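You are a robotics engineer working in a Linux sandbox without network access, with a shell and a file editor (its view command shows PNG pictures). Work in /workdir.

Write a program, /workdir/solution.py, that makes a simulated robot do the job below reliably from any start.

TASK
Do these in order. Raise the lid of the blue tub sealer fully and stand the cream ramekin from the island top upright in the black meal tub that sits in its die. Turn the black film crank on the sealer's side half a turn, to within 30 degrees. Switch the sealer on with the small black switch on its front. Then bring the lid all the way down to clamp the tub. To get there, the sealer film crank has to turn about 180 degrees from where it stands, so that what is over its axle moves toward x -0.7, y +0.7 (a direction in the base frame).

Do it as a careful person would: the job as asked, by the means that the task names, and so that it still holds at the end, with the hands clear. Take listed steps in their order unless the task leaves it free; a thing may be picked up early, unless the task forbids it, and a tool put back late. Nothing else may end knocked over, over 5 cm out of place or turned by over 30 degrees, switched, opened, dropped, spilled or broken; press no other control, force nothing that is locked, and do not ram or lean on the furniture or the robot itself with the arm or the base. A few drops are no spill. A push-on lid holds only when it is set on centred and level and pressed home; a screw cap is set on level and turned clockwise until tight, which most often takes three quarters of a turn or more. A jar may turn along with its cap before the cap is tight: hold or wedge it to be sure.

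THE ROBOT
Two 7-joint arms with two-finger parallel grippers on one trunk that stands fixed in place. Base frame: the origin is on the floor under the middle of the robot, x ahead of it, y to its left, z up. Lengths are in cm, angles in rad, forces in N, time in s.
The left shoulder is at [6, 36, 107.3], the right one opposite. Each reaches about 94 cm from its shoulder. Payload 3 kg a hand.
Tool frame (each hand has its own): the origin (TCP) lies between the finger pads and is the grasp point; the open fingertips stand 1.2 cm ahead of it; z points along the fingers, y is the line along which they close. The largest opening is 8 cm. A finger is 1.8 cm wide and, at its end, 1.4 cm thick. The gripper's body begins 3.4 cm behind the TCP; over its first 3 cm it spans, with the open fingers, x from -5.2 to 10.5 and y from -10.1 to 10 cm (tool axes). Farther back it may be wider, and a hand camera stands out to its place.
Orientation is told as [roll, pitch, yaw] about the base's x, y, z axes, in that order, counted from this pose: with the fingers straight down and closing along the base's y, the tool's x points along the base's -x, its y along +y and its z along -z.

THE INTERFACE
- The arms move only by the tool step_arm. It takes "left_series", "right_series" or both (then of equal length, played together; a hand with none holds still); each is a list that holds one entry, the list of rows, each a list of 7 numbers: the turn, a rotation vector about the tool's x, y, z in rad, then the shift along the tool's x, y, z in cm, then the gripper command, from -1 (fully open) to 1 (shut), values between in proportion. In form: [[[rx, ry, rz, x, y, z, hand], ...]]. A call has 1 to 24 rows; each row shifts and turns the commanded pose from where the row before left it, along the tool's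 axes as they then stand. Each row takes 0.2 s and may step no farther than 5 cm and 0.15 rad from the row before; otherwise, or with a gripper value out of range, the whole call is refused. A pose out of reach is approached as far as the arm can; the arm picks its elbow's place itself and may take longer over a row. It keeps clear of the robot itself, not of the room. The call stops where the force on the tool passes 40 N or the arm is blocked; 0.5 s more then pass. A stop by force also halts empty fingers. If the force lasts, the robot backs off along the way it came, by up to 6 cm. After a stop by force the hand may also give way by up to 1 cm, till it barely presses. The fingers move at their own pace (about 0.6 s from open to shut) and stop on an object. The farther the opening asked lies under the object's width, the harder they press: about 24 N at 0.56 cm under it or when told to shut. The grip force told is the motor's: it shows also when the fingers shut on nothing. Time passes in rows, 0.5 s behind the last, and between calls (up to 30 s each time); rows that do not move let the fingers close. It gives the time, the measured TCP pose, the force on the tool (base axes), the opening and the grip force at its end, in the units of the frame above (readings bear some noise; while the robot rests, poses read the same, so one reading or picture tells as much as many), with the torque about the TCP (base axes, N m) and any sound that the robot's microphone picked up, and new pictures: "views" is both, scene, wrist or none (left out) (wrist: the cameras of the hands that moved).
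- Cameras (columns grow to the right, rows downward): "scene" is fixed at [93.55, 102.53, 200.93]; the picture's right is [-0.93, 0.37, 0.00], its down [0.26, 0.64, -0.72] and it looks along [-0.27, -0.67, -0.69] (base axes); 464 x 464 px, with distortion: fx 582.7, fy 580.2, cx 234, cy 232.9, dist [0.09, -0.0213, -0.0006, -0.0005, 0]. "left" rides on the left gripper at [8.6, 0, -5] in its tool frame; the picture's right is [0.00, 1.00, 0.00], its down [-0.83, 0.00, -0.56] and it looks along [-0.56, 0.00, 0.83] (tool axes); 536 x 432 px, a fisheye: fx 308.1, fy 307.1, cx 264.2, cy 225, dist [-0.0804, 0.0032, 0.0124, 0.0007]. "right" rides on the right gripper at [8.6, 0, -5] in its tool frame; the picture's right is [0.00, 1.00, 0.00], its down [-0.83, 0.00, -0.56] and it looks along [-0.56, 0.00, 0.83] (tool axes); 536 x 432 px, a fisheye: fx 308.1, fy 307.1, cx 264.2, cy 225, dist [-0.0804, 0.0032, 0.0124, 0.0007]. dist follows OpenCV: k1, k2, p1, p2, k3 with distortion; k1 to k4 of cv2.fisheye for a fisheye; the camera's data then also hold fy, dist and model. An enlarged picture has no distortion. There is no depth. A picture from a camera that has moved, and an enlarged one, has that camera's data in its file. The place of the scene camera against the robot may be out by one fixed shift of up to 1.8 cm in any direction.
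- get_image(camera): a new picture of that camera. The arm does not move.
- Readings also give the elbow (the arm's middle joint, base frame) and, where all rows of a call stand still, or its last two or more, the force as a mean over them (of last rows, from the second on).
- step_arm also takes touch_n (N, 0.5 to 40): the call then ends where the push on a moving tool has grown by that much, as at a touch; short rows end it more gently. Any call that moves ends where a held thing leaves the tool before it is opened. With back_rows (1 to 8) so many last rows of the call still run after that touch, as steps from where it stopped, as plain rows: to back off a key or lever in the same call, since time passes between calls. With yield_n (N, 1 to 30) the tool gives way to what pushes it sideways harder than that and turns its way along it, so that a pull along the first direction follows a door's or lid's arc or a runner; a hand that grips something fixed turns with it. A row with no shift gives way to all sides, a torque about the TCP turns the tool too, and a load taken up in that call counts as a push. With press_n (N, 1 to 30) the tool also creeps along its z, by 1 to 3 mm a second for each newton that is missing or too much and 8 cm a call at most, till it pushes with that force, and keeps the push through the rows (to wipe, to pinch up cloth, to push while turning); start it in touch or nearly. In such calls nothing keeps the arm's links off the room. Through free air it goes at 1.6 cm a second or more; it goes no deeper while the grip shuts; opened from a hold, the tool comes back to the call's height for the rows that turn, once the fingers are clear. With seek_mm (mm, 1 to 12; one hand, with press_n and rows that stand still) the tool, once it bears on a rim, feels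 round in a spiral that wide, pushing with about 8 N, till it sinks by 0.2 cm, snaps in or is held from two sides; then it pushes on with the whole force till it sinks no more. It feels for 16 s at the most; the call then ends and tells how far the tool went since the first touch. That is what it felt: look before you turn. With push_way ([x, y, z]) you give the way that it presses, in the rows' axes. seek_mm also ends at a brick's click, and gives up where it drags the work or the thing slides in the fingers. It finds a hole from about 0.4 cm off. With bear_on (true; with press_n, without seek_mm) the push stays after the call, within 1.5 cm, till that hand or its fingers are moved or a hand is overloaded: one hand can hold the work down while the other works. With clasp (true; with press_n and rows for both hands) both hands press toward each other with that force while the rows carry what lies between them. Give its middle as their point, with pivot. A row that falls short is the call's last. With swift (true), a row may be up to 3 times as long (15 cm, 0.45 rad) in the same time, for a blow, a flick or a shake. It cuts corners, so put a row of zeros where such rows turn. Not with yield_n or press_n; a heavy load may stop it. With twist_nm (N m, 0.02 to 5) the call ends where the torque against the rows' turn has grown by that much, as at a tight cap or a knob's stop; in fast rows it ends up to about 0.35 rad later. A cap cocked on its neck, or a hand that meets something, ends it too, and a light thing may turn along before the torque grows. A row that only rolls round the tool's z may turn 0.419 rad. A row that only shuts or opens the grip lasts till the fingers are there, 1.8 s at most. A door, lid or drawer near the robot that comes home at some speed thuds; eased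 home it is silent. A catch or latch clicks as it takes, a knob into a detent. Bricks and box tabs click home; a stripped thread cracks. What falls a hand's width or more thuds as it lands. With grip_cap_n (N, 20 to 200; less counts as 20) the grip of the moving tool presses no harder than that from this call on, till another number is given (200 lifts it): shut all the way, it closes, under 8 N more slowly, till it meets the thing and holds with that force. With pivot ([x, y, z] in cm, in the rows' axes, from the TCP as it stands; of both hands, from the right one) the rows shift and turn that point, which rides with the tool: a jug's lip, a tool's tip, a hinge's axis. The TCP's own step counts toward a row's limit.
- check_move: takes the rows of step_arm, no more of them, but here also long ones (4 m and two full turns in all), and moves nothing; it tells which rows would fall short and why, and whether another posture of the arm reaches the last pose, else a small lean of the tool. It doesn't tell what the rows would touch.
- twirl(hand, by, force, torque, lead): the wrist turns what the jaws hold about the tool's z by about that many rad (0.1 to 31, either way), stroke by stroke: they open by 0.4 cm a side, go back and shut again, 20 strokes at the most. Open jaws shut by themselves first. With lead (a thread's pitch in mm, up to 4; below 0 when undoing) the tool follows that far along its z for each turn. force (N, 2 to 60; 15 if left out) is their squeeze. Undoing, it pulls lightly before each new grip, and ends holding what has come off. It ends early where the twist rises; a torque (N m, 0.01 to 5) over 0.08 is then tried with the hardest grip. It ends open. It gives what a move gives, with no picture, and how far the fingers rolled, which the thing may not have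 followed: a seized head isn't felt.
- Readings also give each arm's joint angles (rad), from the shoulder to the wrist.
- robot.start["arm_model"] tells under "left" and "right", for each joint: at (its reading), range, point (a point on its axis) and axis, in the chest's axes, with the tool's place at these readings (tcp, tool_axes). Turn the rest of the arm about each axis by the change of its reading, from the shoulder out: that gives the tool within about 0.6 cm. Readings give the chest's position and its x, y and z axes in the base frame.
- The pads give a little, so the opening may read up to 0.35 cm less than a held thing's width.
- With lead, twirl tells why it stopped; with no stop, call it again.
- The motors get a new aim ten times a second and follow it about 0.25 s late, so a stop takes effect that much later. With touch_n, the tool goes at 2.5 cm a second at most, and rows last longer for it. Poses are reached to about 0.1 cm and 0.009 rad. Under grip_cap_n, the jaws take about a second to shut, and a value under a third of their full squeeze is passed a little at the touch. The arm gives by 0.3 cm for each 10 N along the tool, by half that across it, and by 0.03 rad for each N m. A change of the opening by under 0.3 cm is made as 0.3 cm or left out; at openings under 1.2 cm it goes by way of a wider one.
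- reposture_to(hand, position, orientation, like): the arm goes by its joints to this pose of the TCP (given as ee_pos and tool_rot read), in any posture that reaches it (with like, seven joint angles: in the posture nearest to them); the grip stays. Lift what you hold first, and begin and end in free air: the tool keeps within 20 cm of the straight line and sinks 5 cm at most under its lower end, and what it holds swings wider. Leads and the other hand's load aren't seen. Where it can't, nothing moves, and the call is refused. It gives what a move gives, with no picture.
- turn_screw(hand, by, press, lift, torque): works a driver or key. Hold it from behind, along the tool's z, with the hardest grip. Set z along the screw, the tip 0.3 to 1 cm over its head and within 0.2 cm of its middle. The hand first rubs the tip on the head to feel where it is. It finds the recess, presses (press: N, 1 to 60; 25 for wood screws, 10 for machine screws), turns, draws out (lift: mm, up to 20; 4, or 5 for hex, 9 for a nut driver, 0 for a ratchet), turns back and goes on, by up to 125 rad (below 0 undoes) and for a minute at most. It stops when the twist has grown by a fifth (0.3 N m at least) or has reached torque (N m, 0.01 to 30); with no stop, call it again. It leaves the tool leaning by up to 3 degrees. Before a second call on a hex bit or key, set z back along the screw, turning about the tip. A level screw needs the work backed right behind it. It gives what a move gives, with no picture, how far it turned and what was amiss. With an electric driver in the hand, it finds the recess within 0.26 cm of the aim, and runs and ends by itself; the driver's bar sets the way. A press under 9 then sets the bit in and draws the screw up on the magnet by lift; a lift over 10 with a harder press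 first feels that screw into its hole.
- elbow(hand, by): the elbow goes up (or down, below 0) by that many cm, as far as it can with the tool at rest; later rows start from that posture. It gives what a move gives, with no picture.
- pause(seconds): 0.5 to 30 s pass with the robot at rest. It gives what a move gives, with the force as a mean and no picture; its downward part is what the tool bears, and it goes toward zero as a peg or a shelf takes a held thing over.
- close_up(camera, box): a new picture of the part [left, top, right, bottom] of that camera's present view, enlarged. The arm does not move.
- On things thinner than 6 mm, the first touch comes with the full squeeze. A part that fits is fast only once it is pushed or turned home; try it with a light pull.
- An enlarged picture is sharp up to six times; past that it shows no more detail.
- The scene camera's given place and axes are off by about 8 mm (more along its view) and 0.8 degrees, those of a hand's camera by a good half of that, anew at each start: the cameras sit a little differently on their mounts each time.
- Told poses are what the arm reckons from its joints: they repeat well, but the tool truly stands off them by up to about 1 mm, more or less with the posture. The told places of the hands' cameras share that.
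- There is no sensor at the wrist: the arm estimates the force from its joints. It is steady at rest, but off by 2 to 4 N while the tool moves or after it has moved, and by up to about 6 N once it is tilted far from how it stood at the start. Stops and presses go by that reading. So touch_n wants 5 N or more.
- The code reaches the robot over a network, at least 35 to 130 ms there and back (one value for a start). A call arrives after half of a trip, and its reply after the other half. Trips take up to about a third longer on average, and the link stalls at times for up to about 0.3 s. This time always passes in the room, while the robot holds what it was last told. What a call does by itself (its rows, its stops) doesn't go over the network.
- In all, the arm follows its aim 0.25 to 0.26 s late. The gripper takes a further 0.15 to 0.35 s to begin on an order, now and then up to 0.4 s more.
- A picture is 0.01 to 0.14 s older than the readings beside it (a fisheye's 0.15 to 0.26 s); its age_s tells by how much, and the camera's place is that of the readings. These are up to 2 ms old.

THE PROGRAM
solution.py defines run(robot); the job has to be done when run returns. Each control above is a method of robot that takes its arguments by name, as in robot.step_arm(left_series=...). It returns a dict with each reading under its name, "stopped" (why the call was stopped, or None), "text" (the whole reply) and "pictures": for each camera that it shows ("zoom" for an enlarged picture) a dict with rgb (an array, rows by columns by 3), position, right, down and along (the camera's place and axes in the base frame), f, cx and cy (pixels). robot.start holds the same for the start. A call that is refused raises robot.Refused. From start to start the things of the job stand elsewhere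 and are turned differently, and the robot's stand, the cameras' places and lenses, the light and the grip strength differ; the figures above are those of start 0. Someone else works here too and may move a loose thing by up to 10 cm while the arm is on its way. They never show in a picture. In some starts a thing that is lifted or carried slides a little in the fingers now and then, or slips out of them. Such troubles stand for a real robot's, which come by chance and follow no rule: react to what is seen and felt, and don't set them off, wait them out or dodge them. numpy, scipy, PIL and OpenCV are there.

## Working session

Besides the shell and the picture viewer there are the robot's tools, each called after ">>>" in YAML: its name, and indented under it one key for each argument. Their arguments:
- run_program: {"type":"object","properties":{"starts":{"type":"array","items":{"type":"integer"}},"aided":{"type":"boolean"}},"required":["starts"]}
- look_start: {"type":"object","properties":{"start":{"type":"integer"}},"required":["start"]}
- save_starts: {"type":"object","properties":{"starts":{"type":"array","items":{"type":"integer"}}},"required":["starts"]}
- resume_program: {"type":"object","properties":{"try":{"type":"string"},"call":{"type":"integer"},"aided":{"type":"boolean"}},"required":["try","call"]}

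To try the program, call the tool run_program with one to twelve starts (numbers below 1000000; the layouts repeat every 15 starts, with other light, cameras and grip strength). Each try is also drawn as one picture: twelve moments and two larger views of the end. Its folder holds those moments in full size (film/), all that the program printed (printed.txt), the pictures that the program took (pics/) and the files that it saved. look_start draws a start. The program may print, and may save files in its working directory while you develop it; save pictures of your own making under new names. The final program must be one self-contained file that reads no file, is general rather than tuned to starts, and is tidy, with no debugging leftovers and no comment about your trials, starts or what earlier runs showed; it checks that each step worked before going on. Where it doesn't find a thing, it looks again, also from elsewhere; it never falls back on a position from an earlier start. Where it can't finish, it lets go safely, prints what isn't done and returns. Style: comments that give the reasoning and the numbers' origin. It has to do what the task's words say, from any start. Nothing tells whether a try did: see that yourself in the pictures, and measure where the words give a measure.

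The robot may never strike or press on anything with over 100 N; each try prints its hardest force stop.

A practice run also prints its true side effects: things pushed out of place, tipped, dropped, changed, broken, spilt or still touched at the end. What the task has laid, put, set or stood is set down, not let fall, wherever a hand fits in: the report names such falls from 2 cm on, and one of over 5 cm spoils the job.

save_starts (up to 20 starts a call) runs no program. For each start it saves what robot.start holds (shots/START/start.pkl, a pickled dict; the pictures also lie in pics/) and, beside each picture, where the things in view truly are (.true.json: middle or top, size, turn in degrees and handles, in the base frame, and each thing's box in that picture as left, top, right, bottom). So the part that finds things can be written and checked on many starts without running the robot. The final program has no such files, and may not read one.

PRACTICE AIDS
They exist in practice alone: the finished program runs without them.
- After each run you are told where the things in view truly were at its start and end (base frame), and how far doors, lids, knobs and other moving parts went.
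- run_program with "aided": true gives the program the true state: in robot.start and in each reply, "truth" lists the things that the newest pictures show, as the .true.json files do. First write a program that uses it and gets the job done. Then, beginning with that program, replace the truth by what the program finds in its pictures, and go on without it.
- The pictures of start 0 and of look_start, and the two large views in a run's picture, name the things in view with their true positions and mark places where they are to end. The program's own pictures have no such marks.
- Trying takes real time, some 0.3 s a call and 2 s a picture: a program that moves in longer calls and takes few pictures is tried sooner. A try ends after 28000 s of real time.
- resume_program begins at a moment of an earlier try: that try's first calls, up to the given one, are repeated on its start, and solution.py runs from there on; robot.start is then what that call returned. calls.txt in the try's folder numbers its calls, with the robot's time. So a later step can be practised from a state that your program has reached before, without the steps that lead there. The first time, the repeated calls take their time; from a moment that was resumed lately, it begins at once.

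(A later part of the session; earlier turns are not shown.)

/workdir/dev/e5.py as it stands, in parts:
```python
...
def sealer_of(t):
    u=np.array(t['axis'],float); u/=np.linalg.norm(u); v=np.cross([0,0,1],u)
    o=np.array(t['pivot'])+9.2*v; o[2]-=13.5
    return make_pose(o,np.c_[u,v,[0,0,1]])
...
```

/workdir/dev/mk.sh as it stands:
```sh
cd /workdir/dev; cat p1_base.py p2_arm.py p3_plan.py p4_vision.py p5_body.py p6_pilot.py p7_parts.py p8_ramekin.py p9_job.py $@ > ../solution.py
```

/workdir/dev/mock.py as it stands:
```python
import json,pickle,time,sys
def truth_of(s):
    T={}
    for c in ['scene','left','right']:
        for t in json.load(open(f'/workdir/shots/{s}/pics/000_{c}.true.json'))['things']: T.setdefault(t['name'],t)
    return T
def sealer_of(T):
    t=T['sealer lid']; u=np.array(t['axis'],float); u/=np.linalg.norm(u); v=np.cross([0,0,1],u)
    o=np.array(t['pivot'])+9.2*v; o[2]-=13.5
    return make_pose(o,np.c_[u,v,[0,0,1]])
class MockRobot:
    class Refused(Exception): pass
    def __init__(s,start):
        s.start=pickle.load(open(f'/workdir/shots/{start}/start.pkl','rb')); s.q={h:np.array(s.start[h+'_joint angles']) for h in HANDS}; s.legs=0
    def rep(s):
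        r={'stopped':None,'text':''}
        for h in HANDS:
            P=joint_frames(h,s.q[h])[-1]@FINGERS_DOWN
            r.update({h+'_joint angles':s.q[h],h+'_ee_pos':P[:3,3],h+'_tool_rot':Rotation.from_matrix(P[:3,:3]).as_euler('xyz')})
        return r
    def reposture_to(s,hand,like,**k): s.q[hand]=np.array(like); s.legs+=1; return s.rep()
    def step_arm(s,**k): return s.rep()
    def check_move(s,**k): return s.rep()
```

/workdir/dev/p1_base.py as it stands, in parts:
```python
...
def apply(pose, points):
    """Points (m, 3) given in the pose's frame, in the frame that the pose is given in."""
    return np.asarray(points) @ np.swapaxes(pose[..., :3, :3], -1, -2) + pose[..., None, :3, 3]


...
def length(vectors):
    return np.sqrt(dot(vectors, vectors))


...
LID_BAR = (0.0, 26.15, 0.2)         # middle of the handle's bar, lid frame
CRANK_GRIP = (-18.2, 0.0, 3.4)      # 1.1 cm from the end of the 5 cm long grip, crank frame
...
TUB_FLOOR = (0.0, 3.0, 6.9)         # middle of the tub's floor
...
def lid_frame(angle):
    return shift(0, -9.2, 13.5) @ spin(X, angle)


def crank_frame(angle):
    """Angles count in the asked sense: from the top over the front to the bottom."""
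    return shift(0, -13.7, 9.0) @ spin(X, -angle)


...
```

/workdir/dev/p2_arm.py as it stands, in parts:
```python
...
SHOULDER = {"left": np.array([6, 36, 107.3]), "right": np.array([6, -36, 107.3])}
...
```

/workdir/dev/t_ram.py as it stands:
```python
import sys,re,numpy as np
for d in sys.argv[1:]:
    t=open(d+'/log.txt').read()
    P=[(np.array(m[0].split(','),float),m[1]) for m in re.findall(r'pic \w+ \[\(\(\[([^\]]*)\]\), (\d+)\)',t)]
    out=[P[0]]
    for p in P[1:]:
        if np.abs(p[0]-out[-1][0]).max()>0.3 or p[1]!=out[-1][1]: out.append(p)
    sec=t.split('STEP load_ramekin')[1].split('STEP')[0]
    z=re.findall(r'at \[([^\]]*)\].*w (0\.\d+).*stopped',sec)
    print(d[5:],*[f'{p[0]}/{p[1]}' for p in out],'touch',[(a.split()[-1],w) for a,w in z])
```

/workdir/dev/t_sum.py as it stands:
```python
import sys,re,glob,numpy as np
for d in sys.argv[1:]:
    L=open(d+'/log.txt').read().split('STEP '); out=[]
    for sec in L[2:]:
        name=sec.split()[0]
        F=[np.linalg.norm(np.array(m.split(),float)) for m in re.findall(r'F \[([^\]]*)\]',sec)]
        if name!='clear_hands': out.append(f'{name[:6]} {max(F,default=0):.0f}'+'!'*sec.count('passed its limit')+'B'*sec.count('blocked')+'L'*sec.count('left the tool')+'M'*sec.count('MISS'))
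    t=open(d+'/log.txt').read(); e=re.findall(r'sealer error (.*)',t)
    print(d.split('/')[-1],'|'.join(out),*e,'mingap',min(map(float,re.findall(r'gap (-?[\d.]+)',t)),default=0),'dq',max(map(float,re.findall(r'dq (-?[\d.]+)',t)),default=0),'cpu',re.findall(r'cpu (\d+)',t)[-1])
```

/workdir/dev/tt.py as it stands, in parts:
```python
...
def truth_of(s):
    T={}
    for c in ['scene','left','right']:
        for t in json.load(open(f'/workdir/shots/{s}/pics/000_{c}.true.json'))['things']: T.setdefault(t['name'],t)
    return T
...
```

>>> run_program:
  starts: [45,49,51,52,54,56,59,61,62,63,72,73]
  aided: true

```text
start 45: the program ran to its end; ended at 268 s after 179 calls; force stops 0; side effects: none; picture: runs/020_start45/film.png
truly, at the start (base frame, cm): sealer lid middle [83.9, 23.6, 101.6], turned to 3.0 degrees (shut 0.0, open 85.0); ramekin middle [68.0, 31.6, 90.0], turned 170.0 degrees; meal tub middle [83.4, 24.0, 96.7], turned 45.0 degrees; sealer film crank middle [94.6, 11.6, 97.2], turned to -0.0 degrees (shut 0.0, open 360.0); tub sealer power switch middle [81.0, 40.6, 90.9], turned to -0.0 degrees (shut 0.0, open 50.0)
truly, at the end (base frame, cm): sealer lid middle [83.9, 23.6, 101.1], turned to 0.1 degrees (shut 0.0, open 85.0); sealer film crank middle [94.6, 11.6, 96.8], turned to 179.7 degrees (shut 0.0, open 360.0); tub sealer power switch middle [81.0, 40.6, 92.3], turned to 49.8 degrees (shut 0.0, open 50.0)
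truly, parts that move: sealer lid turns from 0 (shut) to 85 (open) degrees: 3 at the start, -0 to 85 on the way, 0.1 at the end; sealer film crank turns from 0 (shut) to 360 (open) degrees: -0 at the start, -0 to 179.9 on the way, 179.7 at the end; tub sealer power switch turns from 0 (shut) to 50 (open) degrees: -0 at the start, -0 to 49.8 on the way, 49.8 at the end; label printer print button slides from 0 (shut) to 5 (open) mm: -0 at the start, -0 to -0 on the way, -0 at the end; thermometer switch slides from 0 (shut) to 12 (open) mm: 0 at the start, 0 to 0 on the way, 0 at the end; printer roll cover turns from 0 (shut) to 95 (open) degrees: -0 at the start, -0 to -0 on the way, -0 at the end; label printer power switch turns from 0 (shut) to 50 (open) degrees: -0 at the start, -0 to -0 on the way, -0 at the end; spray bottle trigger turns from 0 (shut) to 20 (open) degrees: -0 at the start, -0 to -0 on the way, -0 at the end
Done: ramekin in the tub, crank turned, sealer on, lid clamped.

start 49: the program ran to its end; ended at 297 s after 209 calls; force stops 0; side effects: none; picture: runs/020_start49/film.png
truly, at the start (base frame, cm): sealer lid middle [30.7, -69.7, 101.6], turned to 3.0 degrees (shut 0.0, open 85.0); ramekin middle [36.8, -42.3, 90.0], turned -135.0 degrees; sealer film crank middle [18.6, -80.4, 97.2], turned to -0.0 degrees (shut 0.0, open 360.0); tub sealer power switch middle [47.7, -66.8, 90.9], turned to -0.0 degrees (shut 0.0, open 50.0)
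truly, at the end (base frame, cm): sealer lid middle [30.7, -69.7, 101.1], turned to 0.1 degrees (shut 0.0, open 85.0); ramekin middle [31.2, -68.9, 96.9], turned -180.0 degrees; sealer film crank middle [18.7, -80.4, 96.8], turned to 175.1 degrees (shut 0.0, open 360.0); tub sealer power switch middle [47.7, -66.8, 92.3], turned to 49.9 degrees (shut 0.0, open 50.0)
truly, parts that move: sealer lid turns from 0 (shut) to 85 (open) degrees: 3 at the start, 0.1 to 85 on the way, 0.1 at the end; sealer film crank turns from 0 (shut) to 360 (open) degrees: -0 at the start, -0.8 to 175.1 on the way, 175.1 at the end; tub sealer power switch turns from 0 (shut) to 50 (open) degrees: -0 at the start, -0 to 49.9 on the way, 49.9 at the end; label printer print button slides from 0 (shut) to 5 (open) mm: -0 at the start, -0 to -0 on the way, -0 at the end; spray bottle trigger turns from 0 (shut) to 20 (open) degrees: -0 at the start, -0 to -0 on the way, -0 at the end; printer roll cover turns from 0 (shut) to 95 (open) degrees: -0 at the start, -0 to -0 on the way, -0 at the end; label printer power switch turns from 0 (shut) to 50 (open) degrees: -0 at the start, -0 to -0 on the way, -0 at the end; thermometer switch slides from 0 (shut) to 12 (open) mm: 0 at the start, 0 to 0 on the way, 0 at the end
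Done: ramekin in the tub, crank turned, sealer on, lid clamped.

start 51: the program ran to its end; ended at 263 s after 174 calls; force stops 0; side effects: none; picture: runs/020_start51/film.png
truly, at the start (base frame, cm): sealer lid middle [69.7, 30.7, 101.6], turned to 3.0 degrees (shut 0.0, open 85.0); ramekin middle [39.5, 39.9, 90.0], turned -3.0 degrees; sealer film crank middle [80.4, 18.6, 97.2], turned to -0.0 degrees (shut 0.0, open 360.0); tub sealer power switch middle [66.9, 47.7, 90.9], turned to -0.0 degrees (shut 0.0, open 50.0)
truly, at the end (base frame, cm): sealer lid middle [69.7, 30.7, 101.1], turned to 0.1 degrees (shut 0.0, open 85.0); sealer film crank middle [80.4, 18.6, 96.8], turned to 177.6 degrees (shut 0.0, open 360.0); tub sealer power switch middle [66.9, 47.7, 92.3], turned to 49.8 degrees (shut 0.0, open 50.0)
truly, parts that move: sealer lid turns from 0 (shut) to 85 (open) degrees: 3 at the start, 0 to 85 on the way, 0.1 at the end; sealer film crank turns from 0 (shut) to 360 (open) degrees: -0 at the start, -0 to 177.6 on the way, 177.6 at the end; tub sealer power switch turns from 0 (shut) to 50 (open) degrees: -0 at the start, -0 to 49.8 on the way, 49.8 at the end; label printer print button slides from 0 (shut) to 5 (open) mm: -0 at the start, -0 to -0 on the way, -0 at the end; printer roll cover turns from 0 (shut) to 95 (open) degrees: -0 at the start, -0 to -0 on the way, -0 at the end; label printer power switch turns from 0 (shut) to 50 (open) degrees: -0 at the start, -0 to -0 on the way, -0 at the end; spray bottle trigger turns from 0 (shut) to 20 (open) degrees: -0 at the start, -0 to -0 on the way, -0 at the end; thermometer switch slides from 0 (shut) to 12 (open) mm: 0 at the start, 0 to 0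 on the way, 0 at the end
Done: ramekin in the tub, crank turned, sealer on, lid clamped.

start 52: the program ran to its end; ended at 238 s after 166 calls; force stops 0; side effects: none; picture: runs/020_start52/film.png
truly, at the start (base frame, cm): sealer lid middle [69.7, 37.8, 101.6], turned to 3.0 degrees (shut 0.0, open 85.0); ramekin middle [50.6, 56.6, 90.0], turned -121.0 degrees; sealer film crank middle [80.4, 25.7, 97.2], turned to -0.0 degrees (shut 0.0, open 360.0); tub sealer power switch middle [66.9, 54.8, 90.9], turned to -0.0 degrees (shut 0.0, open 50.0)
truly, at the end (base frame, cm): sealer lid middle [69.7, 37.8, 101.1], turned to 0.1 degrees (shut 0.0, open 85.0); sealer film crank middle [80.4, 25.7, 96.8], turned to 181.4 degrees (shut 0.0, open 360.0); tub sealer power switch middle [66.9, 54.8, 92.3], turned to 49.8 degrees (shut 0.0, open 50.0)
truly, parts that move: sealer lid turns from 0 (shut) to 85 (open) degrees: 3 at the start, 0.1 to 85 on the way, 0.1 at the end; sealer film crank turns from 0 (shut) to 360 (open) degrees: -0 at the start, -0 to 181.4 on the way, 181.4 at the end; tub sealer power switch turns from 0 (shut) to 50 (open) degrees: -0 at the start, -0 to 49.8 on the way, 49.8 at the end; printer roll cover turns from 0 (shut) to 95 (open) degrees: -0 at the start, -0 to -0 on the way, -0 at the end; thermometer switch slides from 0 (shut) to 12 (open) mm: 0 at the start, 0 to 0 on the way, 0 at the end; label printer print button slides from 0 (shut) to 5 (open) mm: -0 at the start, -0 to -0 on the way, -0 at the end; label printer power switch turns from 0 (shut) to 50 (open) degrees: -0 at the start, -0 to -0 on the way, -0 at the end; spray bottle trigger turns from 0 (shut) to 20 (open) degrees: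 -0 at the start, -0 to -0 on the way, -0 at the end
Done: ramekin in the tub, crank turned, sealer on, lid clamped.

start 54: the program ran to its end; ended at 269 s after 184 calls; force stops 0; side effects: none; picture: runs/020_start54/film.png
truly, at the start (base frame, cm): sealer lid middle [76.8, 23.6, 101.6], turned to 3.0 degrees (shut 0.0, open 85.0); ramekin middle [30.3, 48.9, 90.0], turned -45.0 degrees; sealer film crank middle [87.5, 11.6, 97.2], turned to -0.0 degrees (shut 0.0, open 360.0); tub sealer power switch middle [73.9, 40.7, 90.9], turned to -0.0 degrees (shut 0.0, open 50.0)
truly, at the end (base frame, cm): sealer lid middle [76.8, 23.6, 101.1], turned to 0.1 degrees (shut 0.0, open 85.0); sealer film crank middle [87.5, 11.6, 96.8], turned to 182.1 degrees (shut 0.0, open 360.0); tub sealer power switch middle [73.9, 40.7, 92.3], turned to 49.8 degrees (shut 0.0, open 50.0)
truly, parts that move: sealer lid turns from 0 (shut) to 85 (open) degrees: 3 at the start, -0 to 85 on the way, 0.1 at the end; sealer film crank turns from 0 (shut) to 360 (open) degrees: -0 at the start, -0 to 182.1 on the way, 182.1 at the end; tub sealer power switch turns from 0 (shut) to 50 (open) degrees: -0 at the start, -0 to 49.8 on the way, 49.8 at the end; spray bottle trigger turns from 0 (shut) to 20 (open) degrees: -0 at the start, -0 to -0 on the way, -0 at the end; printer roll cover turns from 0 (shut) to 95 (open) degrees: -0 at the start, -0 to -0 on the way, -0 at the end; label printer print button slides from 0 (shut) to 5 (open) mm: -0 at the start, -0 to -0 on the way, -0 at the end; fork drawer slides from 0 (shut) to 384 (open) mm: 0 at the start, 0 to 0 on the way, 0 at the end; label printer power switch turns from 0 (shut)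 to 50 (open) degrees: -0 at the start, -0 to -0 on the way, -0 at the end
Done: ramekin in the tub, crank turned, sealer on, lid clamped.

start 56: the program ran to its end; ended at 251 s after 180 calls; force stops 0; side effects: none; picture: runs/020_start56/film.png
truly, at the start (base frame, cm): sealer lid middle [71.0, 2.4, 101.6], turned to 3.0 degrees (shut 0.0, open 85.0); ramekin middle [64.3, 34.4, 90.0], turned -12.0 degrees; sealer film crank middle [70.0, -13.7, 97.2], turned to -0.0 degrees (shut 0.0, open 360.0); tub sealer power switch middle [81.0, 16.4, 90.9], turned to -0.0 degrees (shut 0.0, open 50.0)
truly, at the end (base frame, cm): sealer lid middle [71.0, 2.4, 101.1], turned to 0.1 degrees (shut 0.0, open 85.0); sealer film crank middle [70.0, -13.7, 96.8], turned to 182.1 degrees (shut 0.0, open 360.0); tub sealer power switch middle [81.0, 16.4, 92.3], turned to 49.8 degrees (shut 0.0, open 50.0)
truly, parts that move: sealer lid turns from 0 (shut) to 85 (open) degrees: 3 at the start, 0.1 to 85 on the way, 0.1 at the end; sealer film crank turns from 0 (shut) to 360 (open) degrees: -0 at the start, -0 to 182.1 on the way, 182.1 at the end; tub sealer power switch turns from 0 (shut) to 50 (open) degrees: -0 at the start, -0 to 49.8 on the way, 49.8 at the end; printer roll cover turns from 0 (shut) to 95 (open) degrees: -0 at the start, -0 to -0 on the way, -0 at the end; spray bottle trigger turns from 0 (shut) to 20 (open) degrees: -0 at the start, -0 to -0 on the way, -0 at the end; label printer print button slides from 0 (shut) to 5 (open) mm: -0 at the start, -0 to -0 on the way, -0 at the end; label printer power switch turns from 0 (shut) to 50 (open) degrees: -0 at the start, -0 to -0 on the way, -0 at the end; fork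 drawer slides from 0 (shut) to 384 (open) mm: 0 at the start, 0 to 0 on the way, 0 at the end
Done: ramekin in the tub, crank turned, sealer on, lid clamped.

start 59: the program ran to its end; ended at 289 s after 197 calls; force stops 0; side effects: none; picture: runs/020_start59/film.png
truly, at the start (base frame, cm): sealer lid middle [83.9, 16.5, 101.6], turned to 3.0 degrees (shut 0.0, open 85.0); ramekin middle [65.5, 27.0, 90.0], turned -67.0 degrees; sealer film crank middle [94.6, 4.5, 97.2], turned to -0.0 degrees (shut 0.0, open 360.0); tub sealer power switch middle [81.0, 33.6, 90.9], turned to -0.0 degrees (shut 0.0, open 50.0)
truly, at the end (base frame, cm): sealer lid middle [83.9, 16.5, 101.1], turned to 0.1 degrees (shut 0.0, open 85.0); sealer film crank middle [94.6, 4.5, 96.8], turned to 181.5 degrees (shut 0.0, open 360.0); tub sealer power switch middle [81.0, 33.6, 92.3], turned to 49.9 degrees (shut 0.0, open 50.0)
truly, parts that move: sealer lid turns from 0 (shut) to 85 (open) degrees: 3 at the start, -0 to 85 on the way, 0.1 at the end; sealer film crank turns from 0 (shut) to 360 (open) degrees: -0 at the start, -0 to 181.5 on the way, 181.5 at the end; tub sealer power switch turns from 0 (shut) to 50 (open) degrees: -0 at the start, -0 to 49.9 on the way, 49.9 at the end; label printer print button slides from 0 (shut) to 5 (open) mm: -0 at the start, -0 to -0 on the way, -0 at the end; printer roll cover turns from 0 (shut) to 95 (open) degrees: -0 at the start, -0 to -0 on the way, -0 at the end; spray bottle trigger turns from 0 (shut) to 20 (open) degrees: -0 at the start, -0 to -0 on the way, -0 at the end; label printer power switch turns from 0 (shut) to 50 (open) degrees: -0 at the start, -0 to -0 on the way,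 -0 at the end; thermometer switch slides from 0 (shut) to 12 (open) mm: 0 at the start, 0 to 0 on the way, 0 at the end
Done: ramekin in the tub, crank turned, sealer on, lid clamped.

start 61: the program ran to its end; ended at 246 s after 174 calls; force stops 0; side effects: none; picture: runs/020_start61/film.png
truly, at the start (base frame, cm): sealer lid middle [71.0, 2.4, 101.6], turned to 3.0 degrees (shut 0.0, open 85.0); ramekin middle [59.7, 31.3, 90.0], turned 3.0 degrees; sealer film crank middle [70.0, -13.7, 97.2], turned to -0.0 degrees (shut 0.0, open 360.0); tub sealer power switch middle [81.0, 16.4, 90.9], turned to -0.0 degrees (shut 0.0, open 50.0)
truly, at the end (base frame, cm): sealer lid middle [71.0, 2.4, 101.1], turned to 0.1 degrees (shut 0.0, open 85.0); sealer film crank middle [70.0, -13.7, 96.8], turned to 174.8 degrees (shut 0.0, open 360.0); tub sealer power switch middle [81.0, 16.4, 92.3], turned to 49.8 degrees (shut 0.0, open 50.0)
truly, parts that move: sealer lid turns from 0 (shut) to 85 (open) degrees: 3 at the start, 0 to 85 on the way, 0.1 at the end; sealer film crank turns from 0 (shut) to 360 (open) degrees: -0 at the start, -0 to 174.8 on the way, 174.8 at the end; tub sealer power switch turns from 0 (shut) to 50 (open) degrees: -0 at the start, -0 to 49.8 on the way, 49.8 at the end; label printer print button slides from 0 (shut) to 5 (open) mm: -0 at the start, -0 to -0 on the way, -0 at the end; printer roll cover turns from 0 (shut) to 95 (open) degrees: -0 at the start, -0 to -0 on the way, -0 at the end; spray bottle trigger turns from 0 (shut) to 20 (open) degrees: -0 at the start, -0 to -0 on the way, -0 at the end; label printer power switch turns from 0 (shut) to 50 (open) degrees: -0 at the start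, -0 to -0 on the way, -0 at the end; thermometer switch slides from 0 (shut) to 12 (open) mm: 0 at the start, 0 to 0 on the way, 0 at the end
Done: ramekin in the tub, crank turned, sealer on, lid clamped.

start 62: the program ran to its end; ended at 246 s after 178 calls; force stops 0; side effects: none; picture: runs/020_start62/film.png
truly, at the start (base frame, cm): sealer lid middle [71.0, 2.4, 101.6], turned to 3.0 degrees (shut 0.0, open 85.0); ramekin middle [62.5, 29.4, 90.0], turned 58.0 degrees; sealer film crank middle [70.1, -13.7, 97.2], turned to -0.0 degrees (shut 0.0, open 360.0); tub sealer power switch middle [81.0, 16.5, 90.9], turned to -0.0 degrees (shut 0.0, open 50.0)
truly, at the end (base frame, cm): sealer lid middle [71.0, 2.4, 101.1], turned to 0.1 degrees (shut 0.0, open 85.0); sealer film crank middle [70.1, -13.7, 96.8], turned to 181.6 degrees (shut 0.0, open 360.0); tub sealer power switch middle [81.0, 16.5, 92.3], turned to 49.8 degrees (shut 0.0, open 50.0)
truly, parts that move: sealer lid turns from 0 (shut) to 85 (open) degrees: 3 at the start, -0 to 85 on the way, 0.1 at the end; sealer film crank turns from 0 (shut) to 360 (open) degrees: -0 at the start, -0 to 181.6 on the way, 181.6 at the end; tub sealer power switch turns from 0 (shut) to 50 (open) degrees: -0 at the start, -0 to 49.8 on the way, 49.8 at the end; printer roll cover turns from 0 (shut) to 95 (open) degrees: -0 at the start, -0 to -0 on the way, -0 at the end; spray bottle trigger turns from 0 (shut) to 20 (open) degrees: -0 at the start, -0 to -0 on the way, -0 at the end; label printer print button slides from 0 (shut) to 5 (open) mm: -0 at the start, -0 to -0 on the way, -0 at the end; label printer power switch turns from 0 (shut) to 50 (open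) degrees: -0 at the start, -0 to -0 on the way, -0 at the end; thermometer switch slides from 0 (shut) to 12 (open) mm: 0 at the start, 0 to 0 on the way, 0 at the end
Done: ramekin in the tub, crank turned, sealer on, lid clamped.

start 63: the program ran to its end; ended at 248 s after 172 calls; force stops 0; side effects: none; picture: runs/020_start63/film.png
truly, at the start (base frame, cm): sealer lid middle [71.0, -27.6, 101.6], turned to 3.0 degrees (shut 0.0, open 85.0); ramekin middle [61.7, 5.9, 90.0], turned 90.0 degrees; sealer film crank middle [70.1, -43.7, 97.2], turned to -0.0 degrees (shut 0.0, open 360.0); tub sealer power switch middle [81.0, -13.5, 90.9], turned to -0.0 degrees (shut 0.0, open 50.0)
truly, at the end (base frame, cm): sealer lid middle [71.0, -27.6, 101.1], turned to 0.1 degrees (shut 0.0, open 85.0); sealer film crank middle [70.1, -43.7, 96.8], turned to 179.0 degrees (shut 0.0, open 360.0); tub sealer power switch middle [81.0, -13.5, 92.3], turned to 49.9 degrees (shut 0.0, open 50.0)
truly, parts that move: sealer lid turns from 0 (shut) to 85 (open) degrees: 3 at the start, 0 to 85 on the way, 0.1 at the end; sealer film crank turns from 0 (shut) to 360 (open) degrees: -0 at the start, -1.2 to 179.1 on the way, 179 at the end; tub sealer power switch turns from 0 (shut) to 50 (open) degrees: -0 at the start, -0 to 49.9 on the way, 49.9 at the end; label printer print button slides from 0 (shut) to 5 (open) mm: -0 at the start, -0 to -0 on the way, -0 at the end; printer roll cover turns from 0 (shut) to 95 (open) degrees: -0 at the start, -0 to -0 on the way, -0 at the end; label printer power switch turns from 0 (shut) to 50 (open) degrees: -0 at the start, -0 to -0 on the way, -0 at the end; spray bottle trigger turns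 from 0 (shut) to 20 (open) degrees: -0 at the start, -0 to -0 on the way, -0 at the end; thermometer switch slides from 0 (shut) to 12 (open) mm: 0 at the start, 0 to 0 on the way, 0 at the end
Done: ramekin in the tub, crank turned, sealer on, lid clamped.

start 72: the program ran to its end; ended at 266 s after 183 calls; force stops 0; side effects: none; picture: runs/020_start72/film.png
truly, at the start (base frame, cm): sealer lid middle [71.0, -22.6, 101.6], turned to 3.0 degrees (shut 0.0, open 85.0); ramekin middle [76.2, 9.0, 90.0], turned 96.0 degrees; sealer film crank middle [70.1, -38.7, 97.2], turned to -0.0 degrees (shut 0.0, open 360.0); tub sealer power switch middle [81.0, -8.5, 90.9], turned to -0.0 degrees (shut 0.0, open 50.0)
truly, at the end (base frame, cm): sealer lid middle [71.0, -22.6, 101.1], turned to 0.1 degrees (shut 0.0, open 85.0); ramekin middle [70.7, -22.1, 96.9], turned 45.0 degrees; meal tub middle [71.0, -22.0, 96.7], turned 0.0 degrees; sealer film crank middle [70.1, -38.7, 96.8], turned to 178.3 degrees (shut 0.0, open 360.0); tub sealer power switch middle [81.0, -8.5, 92.3], turned to 49.9 degrees (shut 0.0, open 50.0)
truly, parts that move: sealer lid turns from 0 (shut) to 85 (open) degrees: 3 at the start, -0 to 85 on the way, 0.1 at the end; sealer film crank turns from 0 (shut) to 360 (open) degrees: -0 at the start, -0.6 to 178.3 on the way, 178.3 at the end; tub sealer power switch turns from 0 (shut) to 50 (open) degrees: -0 at the start, -0 to 49.9 on the way, 49.9 at the end; label printer print button slides from 0 (shut) to 5 (open) mm: -0 at the start, -0 to -0 on the way, -0 at the end; printer roll cover turns from 0 (shut) to 95 (open) degrees: -0 at the start, -0 to -0 on the way, -0 at the end; thermometer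 switch slides from 0 (shut) to 12 (open) mm: 0 at the start, 0 to 0 on the way, 0 at the end; spray bottle trigger turns from 0 (shut) to 20 (open) degrees: -0 at the start, -0 to -0 on the way, -0 at the end; label printer power switch turns from 0 (shut) to 50 (open) degrees: -0 at the start, -0 to -0 on the way, -0 at the end
Done: ramekin in the tub, crank turned, sealer on, lid clamped.

start 73: the program ran to its end; ended at 268 s after 180 calls; force stops 0; side effects: none; picture: runs/020_start73/film.png
truly, at the start (base frame, cm): sealer lid middle [47.4, -16.0, 101.6], turned to 3.0 degrees (shut 0.0, open 85.0); ramekin middle [74.0, -0.5, 90.0], turned 61.0 degrees; sealer film crank middle [31.3, -15.1, 97.2], turned to -0.0 degrees (shut 0.0, open 360.0); tub sealer power switch middle [61.5, -26.0, 90.9], turned to -0.0 degrees (shut 0.0, open 50.0)
truly, at the end (base frame, cm): sealer lid middle [47.4, -16.0, 101.1], turned to 0.1 degrees (shut 0.0, open 85.0); ramekin middle [48.4, -15.9, 96.9], turned 24.0 degrees; meal tub middle [48.0, -16.0, 96.7], turned -90.0 degrees; sealer film crank middle [31.3, -15.1, 96.8], turned to 182.1 degrees (shut 0.0, open 360.0); tub sealer power switch middle [61.5, -26.0, 92.3], turned to 49.9 degrees (shut 0.0, open 50.0); label printer plug middle [29.2, -45.0, 107.5], turned 90.0 degrees
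truly, parts that move: sealer lid turns from 0 (shut) to 85 (open) degrees: 3 at the start, 0.1 to 85 on the way, 0.1 at the end; sealer film crank turns from 0 (shut) to 360 (open) degrees: -0 at the start, -0.1 to 182.1 on the way, 182.1 at the end; tub sealer power switch turns from 0 (shut) to 50 (open) degrees: -0 at the start, -0 to 49.9 on the way, 49.9 at the end; label printer print button slides from 0 (shut) to 5 (open) mm: -0 at the start, -0 to -0 on the way, -0 at the end; printer roll cover turns from 0 (shut) to 95 (open) degrees: -0 at the start, -0 to -0 on the way, -0 at the end; spray bottle trigger turns from 0 (shut) to 20 (open) degrees: -0 at the start, -0 to -0 on the way, -0 at the end; label printer power switch turns from 0 (shut) to 50 (open) degrees: -0 at the start, -0 to -0 on the way, -0 at the end; fork drawer slides from 0 (shut) to 384 (open) mm: 0 at the start, 0 to 0 on the way, 0 at the end
Done: ramekin in the tub, crank turned, sealer on, lid clamped.
```

```bash
cd /workdir && python dev/t_sum.py runs/020_* && python dev/t_ram.py runs/020_* && grep -h "rims" runs/020_*/log.txt | cut -c1-110 | head -70; grep -h "BEGIN.*len 24" runs/020_*/log.txt | cut -c1-60
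```

```text
020_start45 raise_ 28|load_r 3|wind_f 6|switch 17|clamp_ 29 [-0.03  0.11 -0.1   0.03] mingap 4.4 dq 0.15 cpu 11
020_start49 raise_ 23|load_r 3|wind_f 16|switch 15|clamp_ 15 [-0.17  0.01 -0.04 -0.01] mingap 3.0 dq 0.14 cpu 18
020_start51 raise_ 21|load_r 4|wind_f 7|switch 16|clamp_ 27 [-0.06  0.13  0.03  0.16] mingap 5.1 dq 0.17 cpu 12
020_start52 raise_ 25|load_r 2|wind_f 10|switch 15|clamp_ 16 [ 0.11  0.04 -0.06 -0.12] mingap 5.1 dq 0.2 cpu 11
020_start54 raise_ 28|load_r 3|wind_f 6|switch 14|clamp_ 22 [ 0.31  0.33 -0.13  0.57] mingap 5.2 dq 0.14 cpu 12
020_start56 raise_ 24|load_r 3|wind_f 5|switch 15|clamp_ 28 [0.05 0.13 0.01 0.1 ] mingap 4.3 dq 0.12 cpu 13
020_start59 raise_ 30|load_r 2|wind_f 6|switch 15|clamp_ 22 [0.06 0.04 0.03 0.14] mingap 2.1 dq 0.17 cpu 13
020_start61 raise_ 26|load_r 2|wind_f 5|switch 16|clamp_ 23 [ 0.09  0.01 -0.   -0.14] mingap 4.3 dq 0.09 cpu 12
020_start62 raise_ 25|load_r 3|wind_f 6|switch 16|clamp_ 26 [ 0.    0.   -0.05 -0.03] mingap 4.3 dq 0.1 cpu 12
020_start63 raise_ 22|load_r 2|wind_f 8|switch 13|clamp_ 24 [ 0.07  0.05 -0.05 -0.07] mingap 5.3 dq 0.26 cpu 15
020_start72 raise_ 21|load_r 2|wind_f 6|switch 11|clamp_ 26 [-0.14 -0.06  0.1  -0.24] mingap 4.0 dq 0.16 cpu 15
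020_start73 raise_ 22|load_r 4|wind_f 10|switch 12|clamp_ 31 [-0.01  0.08 -0.02  0.24] mingap 1.2 dq 0.17 cpu 23
020_start45 [-4.9 19.7  2. ]/0 [-5.6 18.7  2. ]/0 [-5.4 19.2  2. ]/0 [0.  3.1 9. ]/0 touch [('9.55', '0.32')]
020_start49 [-14.8  26.4   2. ]/0 [-15.2  25.8   2. ]/0 [-15.1  26.1   2. ]/0 [-0.   3.3  8.9]/0 touch [('9.56', '0.32')]
020_start51 [-14.8  29.9   2. ]/0 [-14.8  30.4   2. ]/0 [-14.7  30.    2. ]/0 [0.  3.5 8.9]/0 touch [('9.48', '0.32')]
020_start52 [-0.3 29.4  2. ]/0 [-0.1 28.9  2. ]/0 [-0.4 29.1  1.9]/0 [-0.1  2.9  9. ]/0 touch [('9.59', '0.69')]
020_start54 [-14.4  51.3   2. ]/0 [-15.3  52.8   2. ]/0 [-16.5  53.2   2. ]/0 [-14.7  53.2   2.1]/0 [0.1 3.2 9. ]/0 touch [('9.44', '0.32')]
020_start56 [-6.7 34.3  2. ]/0 [0.1 3.1 8.9]/0 touch [('9.98', '0.59')]
020_start59 [-5.4 23.2  2. ]/0 [-5.5 22.4  2. ]/0 [-5.6 22.7  2. ]/0 [0.1 3.1 8.9]/0 touch [('9.5', '0.32')]
020_start61 [-11.2  32.5   2. ]/0 [-11.2  30.7   2. ]/0 [-11.5  31.2   2. ]/0 [0.  2.9 8.9]/0 touch [('9.7', '0.53')]
020_start62 [-8.5 29.   2. ]/0 [-8.4 29.5  2. ]/0 [-0.2  2.8  9. ]/0 touch [('9.59', '0.31')]
020_start63 [-8.7 36.1  2. ]/0 [-9.2 35.8  2. ]/0 [-9.5 35.8  2.1]/0 [0.1 2.7 8.9]/0 touch [('9.95', '0.62')]
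020_start72 [10.2 33.9  2. ]/0 [ 5.3 34.7  2. ]/0 [ 5.3 33.4  2. ]/0 [ 5.4 34.   2. ]/0 [-0.2  3.   8.8]/0 touch [('9.63', '0.32')]
020_start73 [-15.3  28.7   2. ]/0 [-15.3  29.    2.1]/0 [-8.1 22.8  2. ]/0 [-0.1  3.4  8.9]/0 touch [('9.68', '0.74')]
rims 26 [(0.87, ([-5.5, 19.5,  4. ])), (0.41, ([-23.2,  40.4,   4. ]))]
rims 5 [(0.32, ([ 4.3,  6. , 10.9])), (0.28, ([ 2.5,  6. , 10.9]))]
rims 13 [(0.32, ([12.4, 11.8, 15. ])), (0.3, ([ 1.6, 10. , 15. ]))]
rims 12 [(0.81, ([-5.4, 19.2,  4. ])), (0.22, ([ 0.5, 28.7,  4. ]))]
rims 0.8 [(0.65, ([-5.4, 19.4,  4. ]))]
rims 5 [(0.86, ([ 0.2,  3.3, 10.9]))]
rims 26 [(0.92, ([-14.8,  25.8,   4. ])), (0.34, ([-22. ,  36.1,   4. ]))]
rims 5 []
rims 13 [(0.22, ([ 9.9, 16.1, 15. ])), (0.2, ([ 6.8, 16.1, 15. ]))]
rims 12 [(0.86, ([-15.,  26.,   4.])), (0.31, ([-10.3,  14.7,   4. ]))]
rims 0.8 [(0.68, ([-15. ,  26.1,   4. ]))]
rims 5 [(0.9, ([-0.2,  3.3, 10.9]))]
rims 26 [(0.88, ([-15. ,  30.3,   4. ])), (0.41, ([-22. ,  35.7,   4. ]))]
rims 5 [(0.24, ([ 2.2,  4.8, 10.9])), (0.24, ([ 4.6,  0.3, 10.9]))]
rims 13 [(0.29, ([ 3.6,  9.1, 15. ])), (0.27, ([ 9.7, 10.9, 15. ]))]
rims 12 [(0.82, ([-14.8,  30. ,   4. ])), (0.19, ([-22.7,  27. ,   4. ]))]
rims 0.8 [(0.66, ([-14.7,  30. ,   4. ]))]
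rims 5 [(0.85, ([-0.1,  3.5, 10.9]))]
rims 26 [(0.89, ([-0. , 29.2,  4. ])), (0.5, ([-22.6,  34.2,   4. ]))]
rims 5 []
rims 13 [(0.2, ([ 7.3, 18.5, 15. ])), (0.19, ([ 6.7, 16. , 15. ]))]
rims 12 [(0.88, ([-0.4, 29.4,  4. ])), (0.4, ([-2.3, 30.9,  4. ]))]
rims 0.8 [(0.67, ([-0.5, 29.5,  4. ]))]
rims 5 [(0.89, ([-0. ,  3.4, 10.9]))]
rims 26 [(0.86, ([-15.,  52.,   4.])), (0.39, ([-8.4, 47.2,  4. ]))]
rims 5 [(0.33, ([ 4.2,  5.9, 10.9])), (0.18, ([ 2.9,  1.6, 10.9]))]
rims 13 [(0.31, ([12.2,  3.9, 15. ])), (0.29, ([12.2, 11.2, 15. ]))]
rims 12 [(0.89, ([-14.5,  53.3,   4. ])), (0.27, ([-20.9,  58.7,   4. ]))]
rims 0.8 [(0.65, ([-14.3,  53.4,   4. ]))]
rims 5 [(0.92, ([-0.2,  3.5, 10.9])), (0.17, ([ 5. ,  1.3, 10.9]))]
rims 26 [(0.9, ([-6.9, 34.2,  4. ])), (0.37, ([-22.5,  59.8,   4. ]))]
rims 5 []
rims 13 [(0.19, ([-6.2, 18.9, 15. ])), (0.18, ([ 3. , 18.9, 15. ]))]
rims 12 [(0.83, ([-6.6, 34.5,  4. ])), (0.28, ([-7.3, 42.7,  4. ]))]
rims 0.8 [(0.64, ([-6.6, 34.5,  4. ]))]
rims 5 [(0.86, ([ 0.3,  3.3, 10.9]))]
rims 26 [(0.91, ([-5.4, 22.7,  4. ])), (0.48, ([11.1, 33.9,  4. ]))]
rims 5 [(0.38, ([-4.7,  5.4, 10.9])), (0.22, ([ 3.3,  5.4, 10.9]))]
rims 13 [(0.36, ([-4.5,  9.9, 15. ])), (0.31, ([-6.2, 19.2, 15. ]))]
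rims 12 [(0.88, ([-5.6, 22.9,  4. ])), (0.2, ([ 1.4, 13.3,  4. ]))]
rims 0.8 [(0.64, ([-5.6, 23. ,  4. ]))]
rims 5 [(0.89, ([ 0.1,  3.1, 10.9]))]
rims 26 [(0.89, ([-11.3,  31.3,   4. ])), (0.39, ([-22. ,  26.4,   4. ]))]
rims 5 []
rims 13 [(0.2, ([ 2.9, 19.3, 15. ])), (0.19, ([-6. , 19.1, 15. ]))]
rims 12 [(0.86, ([-11.3,  31.4,   4. ])), (0.26, ([-4.4, 41.2,  4. ]))]
rims 0.8 [(0.67, ([-11.3,  31.6,   4. ]))]
rims 5 [(0.86, ([ 0.1,  2.9, 10.9]))]
rims 26 [(0.9, ([-8.4, 29.2,  4. ])), (0.38, ([-22.5,  25.8,   4. ]))]
rims 5 []
rims 13 [(0.2, ([-6. , 19.3, 15. ])), (0.19, ([ 3. , 19.3, 15. ]))]
rims 12 [(0.83, ([-8.4, 29.3,  4. ])), (0.24, ([-10.6,  37.1,   4. ]))]
rims 0.8 [(0.7, ([-8.4, 29.3,  4. ]))]
rims 5 [(0.86, ([-0.1,  2.9, 10.9]))]
rims 26 [(0.9, ([-9.2, 35.6,  4. ])), (0.39, ([25.6, 10. ,  4. ]))]
rims 5 [(0.32, ([-4.1,  5.9, 10.9])), (0.31, ([-4.1,  0. , 10.9]))]
rims 13 [(0.32, ([-4.3, 10.2, 15. ])), (0.31, ([ 4.4,  8.9, 15. ]))]
rims 12 [(0.88, ([-9.1, 35.8,  4. ])), (0.27, ([-1.8, 25.4,  4. ]))]
rims 0.8 [(0.69, ([-9. , 35.8,  4. ]))]
rims 5 [(0.89, ([ 0.5,  2.5, 10.9])), (0.32, ([ 4.3,  1.3, 10.9]))]
rims 26 [(0.86, ([ 5. , 34.1,  4. ])), (0.35, ([-22.2,  34.2,   4. ]))]
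rims 5 [(0.34, ([ 3.1,  5.3, 10.9])), (0.32, ([ 2.9,  2. , 10.9]))]
rims 13 [(0.41, ([ 3.7,  3.5, 15. ])), (0.41, ([ 3.5,  9.9, 15. ]))]
rims 12 [(0.87, ([ 4.9, 34.1,  4. ])), (0.31, ([ 4.4, 42.1,  4. ]))]
rims 0.8 [(0.65, ([ 4.8, 34.2,  4. ]))]
rims 5 [(0.89, ([-0.3,  3.1, 10.9]))]
rims 26 [(0.89, ([-14.9,  28.8,   4. ])), (0.31, ([ 9.6, 33.2,  4. ]))]
rims 5 [(0.32, ([-4. ,  5.9, 10.9])), (0.31, ([ 4.9,  5.7, 10.9]))]
rims 13 [(0.34, ([-3.9,  9.8, 15. ])), (0.32, ([ 2.2, 10. , 15. ]))]
rims 12 [(0.73, ([-15.3,  29. ,   4. ])), (0.53, ([-17.2,  30.1,   4. ]))]
BEGIN left score 2.6 best 2.6 choice 133 len 24 {'lid': (85.
BEGIN right score 2.58 best 2.58 choice 1154 len 24 {'lid': 
BEGIN left score 2.58 best 2.58 choice 846 len 24 {'lid': (8
BEGIN left score 2.66 best 2.66 choice 1154 len 24 {'lid': (
BEGIN left score 2.21 best 2.21 choice 846 len 24 {'lid': (8
BEGIN left score 2.49 best 2.49 choice 329 len 24 {'lid': (8
BEGIN left score 2.62 best 2.62 choice 231 len 24 {'lid': (8
BEGIN left score 2.5 best 2.5 choice 133 len 24 {'lid': (85.
BEGIN left score 2.51 best 2.51 choice 329 len 24 {'lid': (8
BEGIN right score 2.67 best 2.67 choice 1309 len 24 {'lid': 
BEGIN right score 2.55 best 2.55 choice 329 len 24 {'lid': (
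BEGIN left score 1.76 best 1.76 choice 3557 len 24 {'lid': (
BEGIN left score 1.39 best 1.39 choice 2178 len 24 {'lid': (
```

```bash
cd /workdir && sh dev/mk.sh && cd dev && cat > t_env.py <<'E'
from t_plan import *
for s in range(15):
    T=truth_of(str(s)); S=sealer_of(T); I=np.linalg.inv(S)
    pts={'bar':apply(S@lid_frame(3),[LID_BAR])[0],'barup':apply(S@lid_frame(85),[LID_BAR])[0],'crank':apply(S@crank_frame(0),[CRANK_GRIP])[0],'sw':apply(S,[(10,17,3)])[0],'tub':apply(S,[TUB_FLOOR])[0],'ram':np.array(T['ramekin']['centre'])}
    print(s,'yaw',round(np.degrees(np.arctan2(S[1,0],S[0,0]))),np.round(I[:2,3]),' '.join(f"{k} {length(p-SHOULDER['left']):.0f}/{length(p-SHOULDER['right']):.0f}" for k,p in pts.items()))
E
python t_env.py
```

```text
0 yaw 45 [-76.  45.] bar 68/97 barup 89/102 crank 85/84 sw 77/108 tub 79/99 ram 65/93
1 yaw 0 [-71.   0.] bar 68/84 barup 81/74 crank 69/52 sw 79/93 tub 74/77 ram 57/88
2 yaw 0 [-71.   0.] bar 68/84 barup 81/74 crank 69/52 sw 79/93 tub 74/77 ram 59/88
3 yaw 0 [-71.  30.] bar 82/69 barup 100/68 crank 93/48 sw 91/80 tub 91/67 ram 66/72
4 yaw -45 [-71.  30.] bar 102/42 barup 116/49 crank 104/33 sw 112/54 tub 109/43 ram 86/36
5 yaw 45 [-71.  30.] bar 54/94 barup 74/95 crank 69/76 sw 64/105 tub 65/93 ram 40/92
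6 yaw 45 [-71.  30.] bar 54/94 barup 74/95 crank 69/76 sw 64/105 tub 65/93 ram 38/85
7 yaw 45 [-76.  25.] bar 55/100 barup 73/99 crank 66/80 sw 65/111 tub 65/98 ram 52/104
8 yaw 0 [-71. -20.] bar 65/98 barup 72/84 crank 56/63 sw 77/106 tub 67/89 ram 63/105
9 yaw 45 [-71.  40.] bar 61/93 barup 82/96 crank 79/78 sw 70/104 tub 72/93 ram 32/90
10 yaw 45 [-71.  25.] bar 51/95 barup 70/94 crank 65/75 sw 61/106 tub 61/93 ram 43/97
11 yaw 0 [-71.   0.] bar 68/84 barup 81/74 crank 69/52 sw 79/93 tub 74/77 ram 61/93
12 yaw 0 [-71.  25.] bar 79/71 barup 96/68 crank 88/47 sw 88/82 tub 88/68 ram 77/85
13 yaw -90 [-16. -45.] bar 76/60 barup 64/43 crank 43/46 sw 85/59 tub 68/48 ram 79/79
14 yaw 45 [-71.  50.] bar 68/92 barup 91/98 crank 88/82 sw 76/104 tub 81/95 ram 63/88
```

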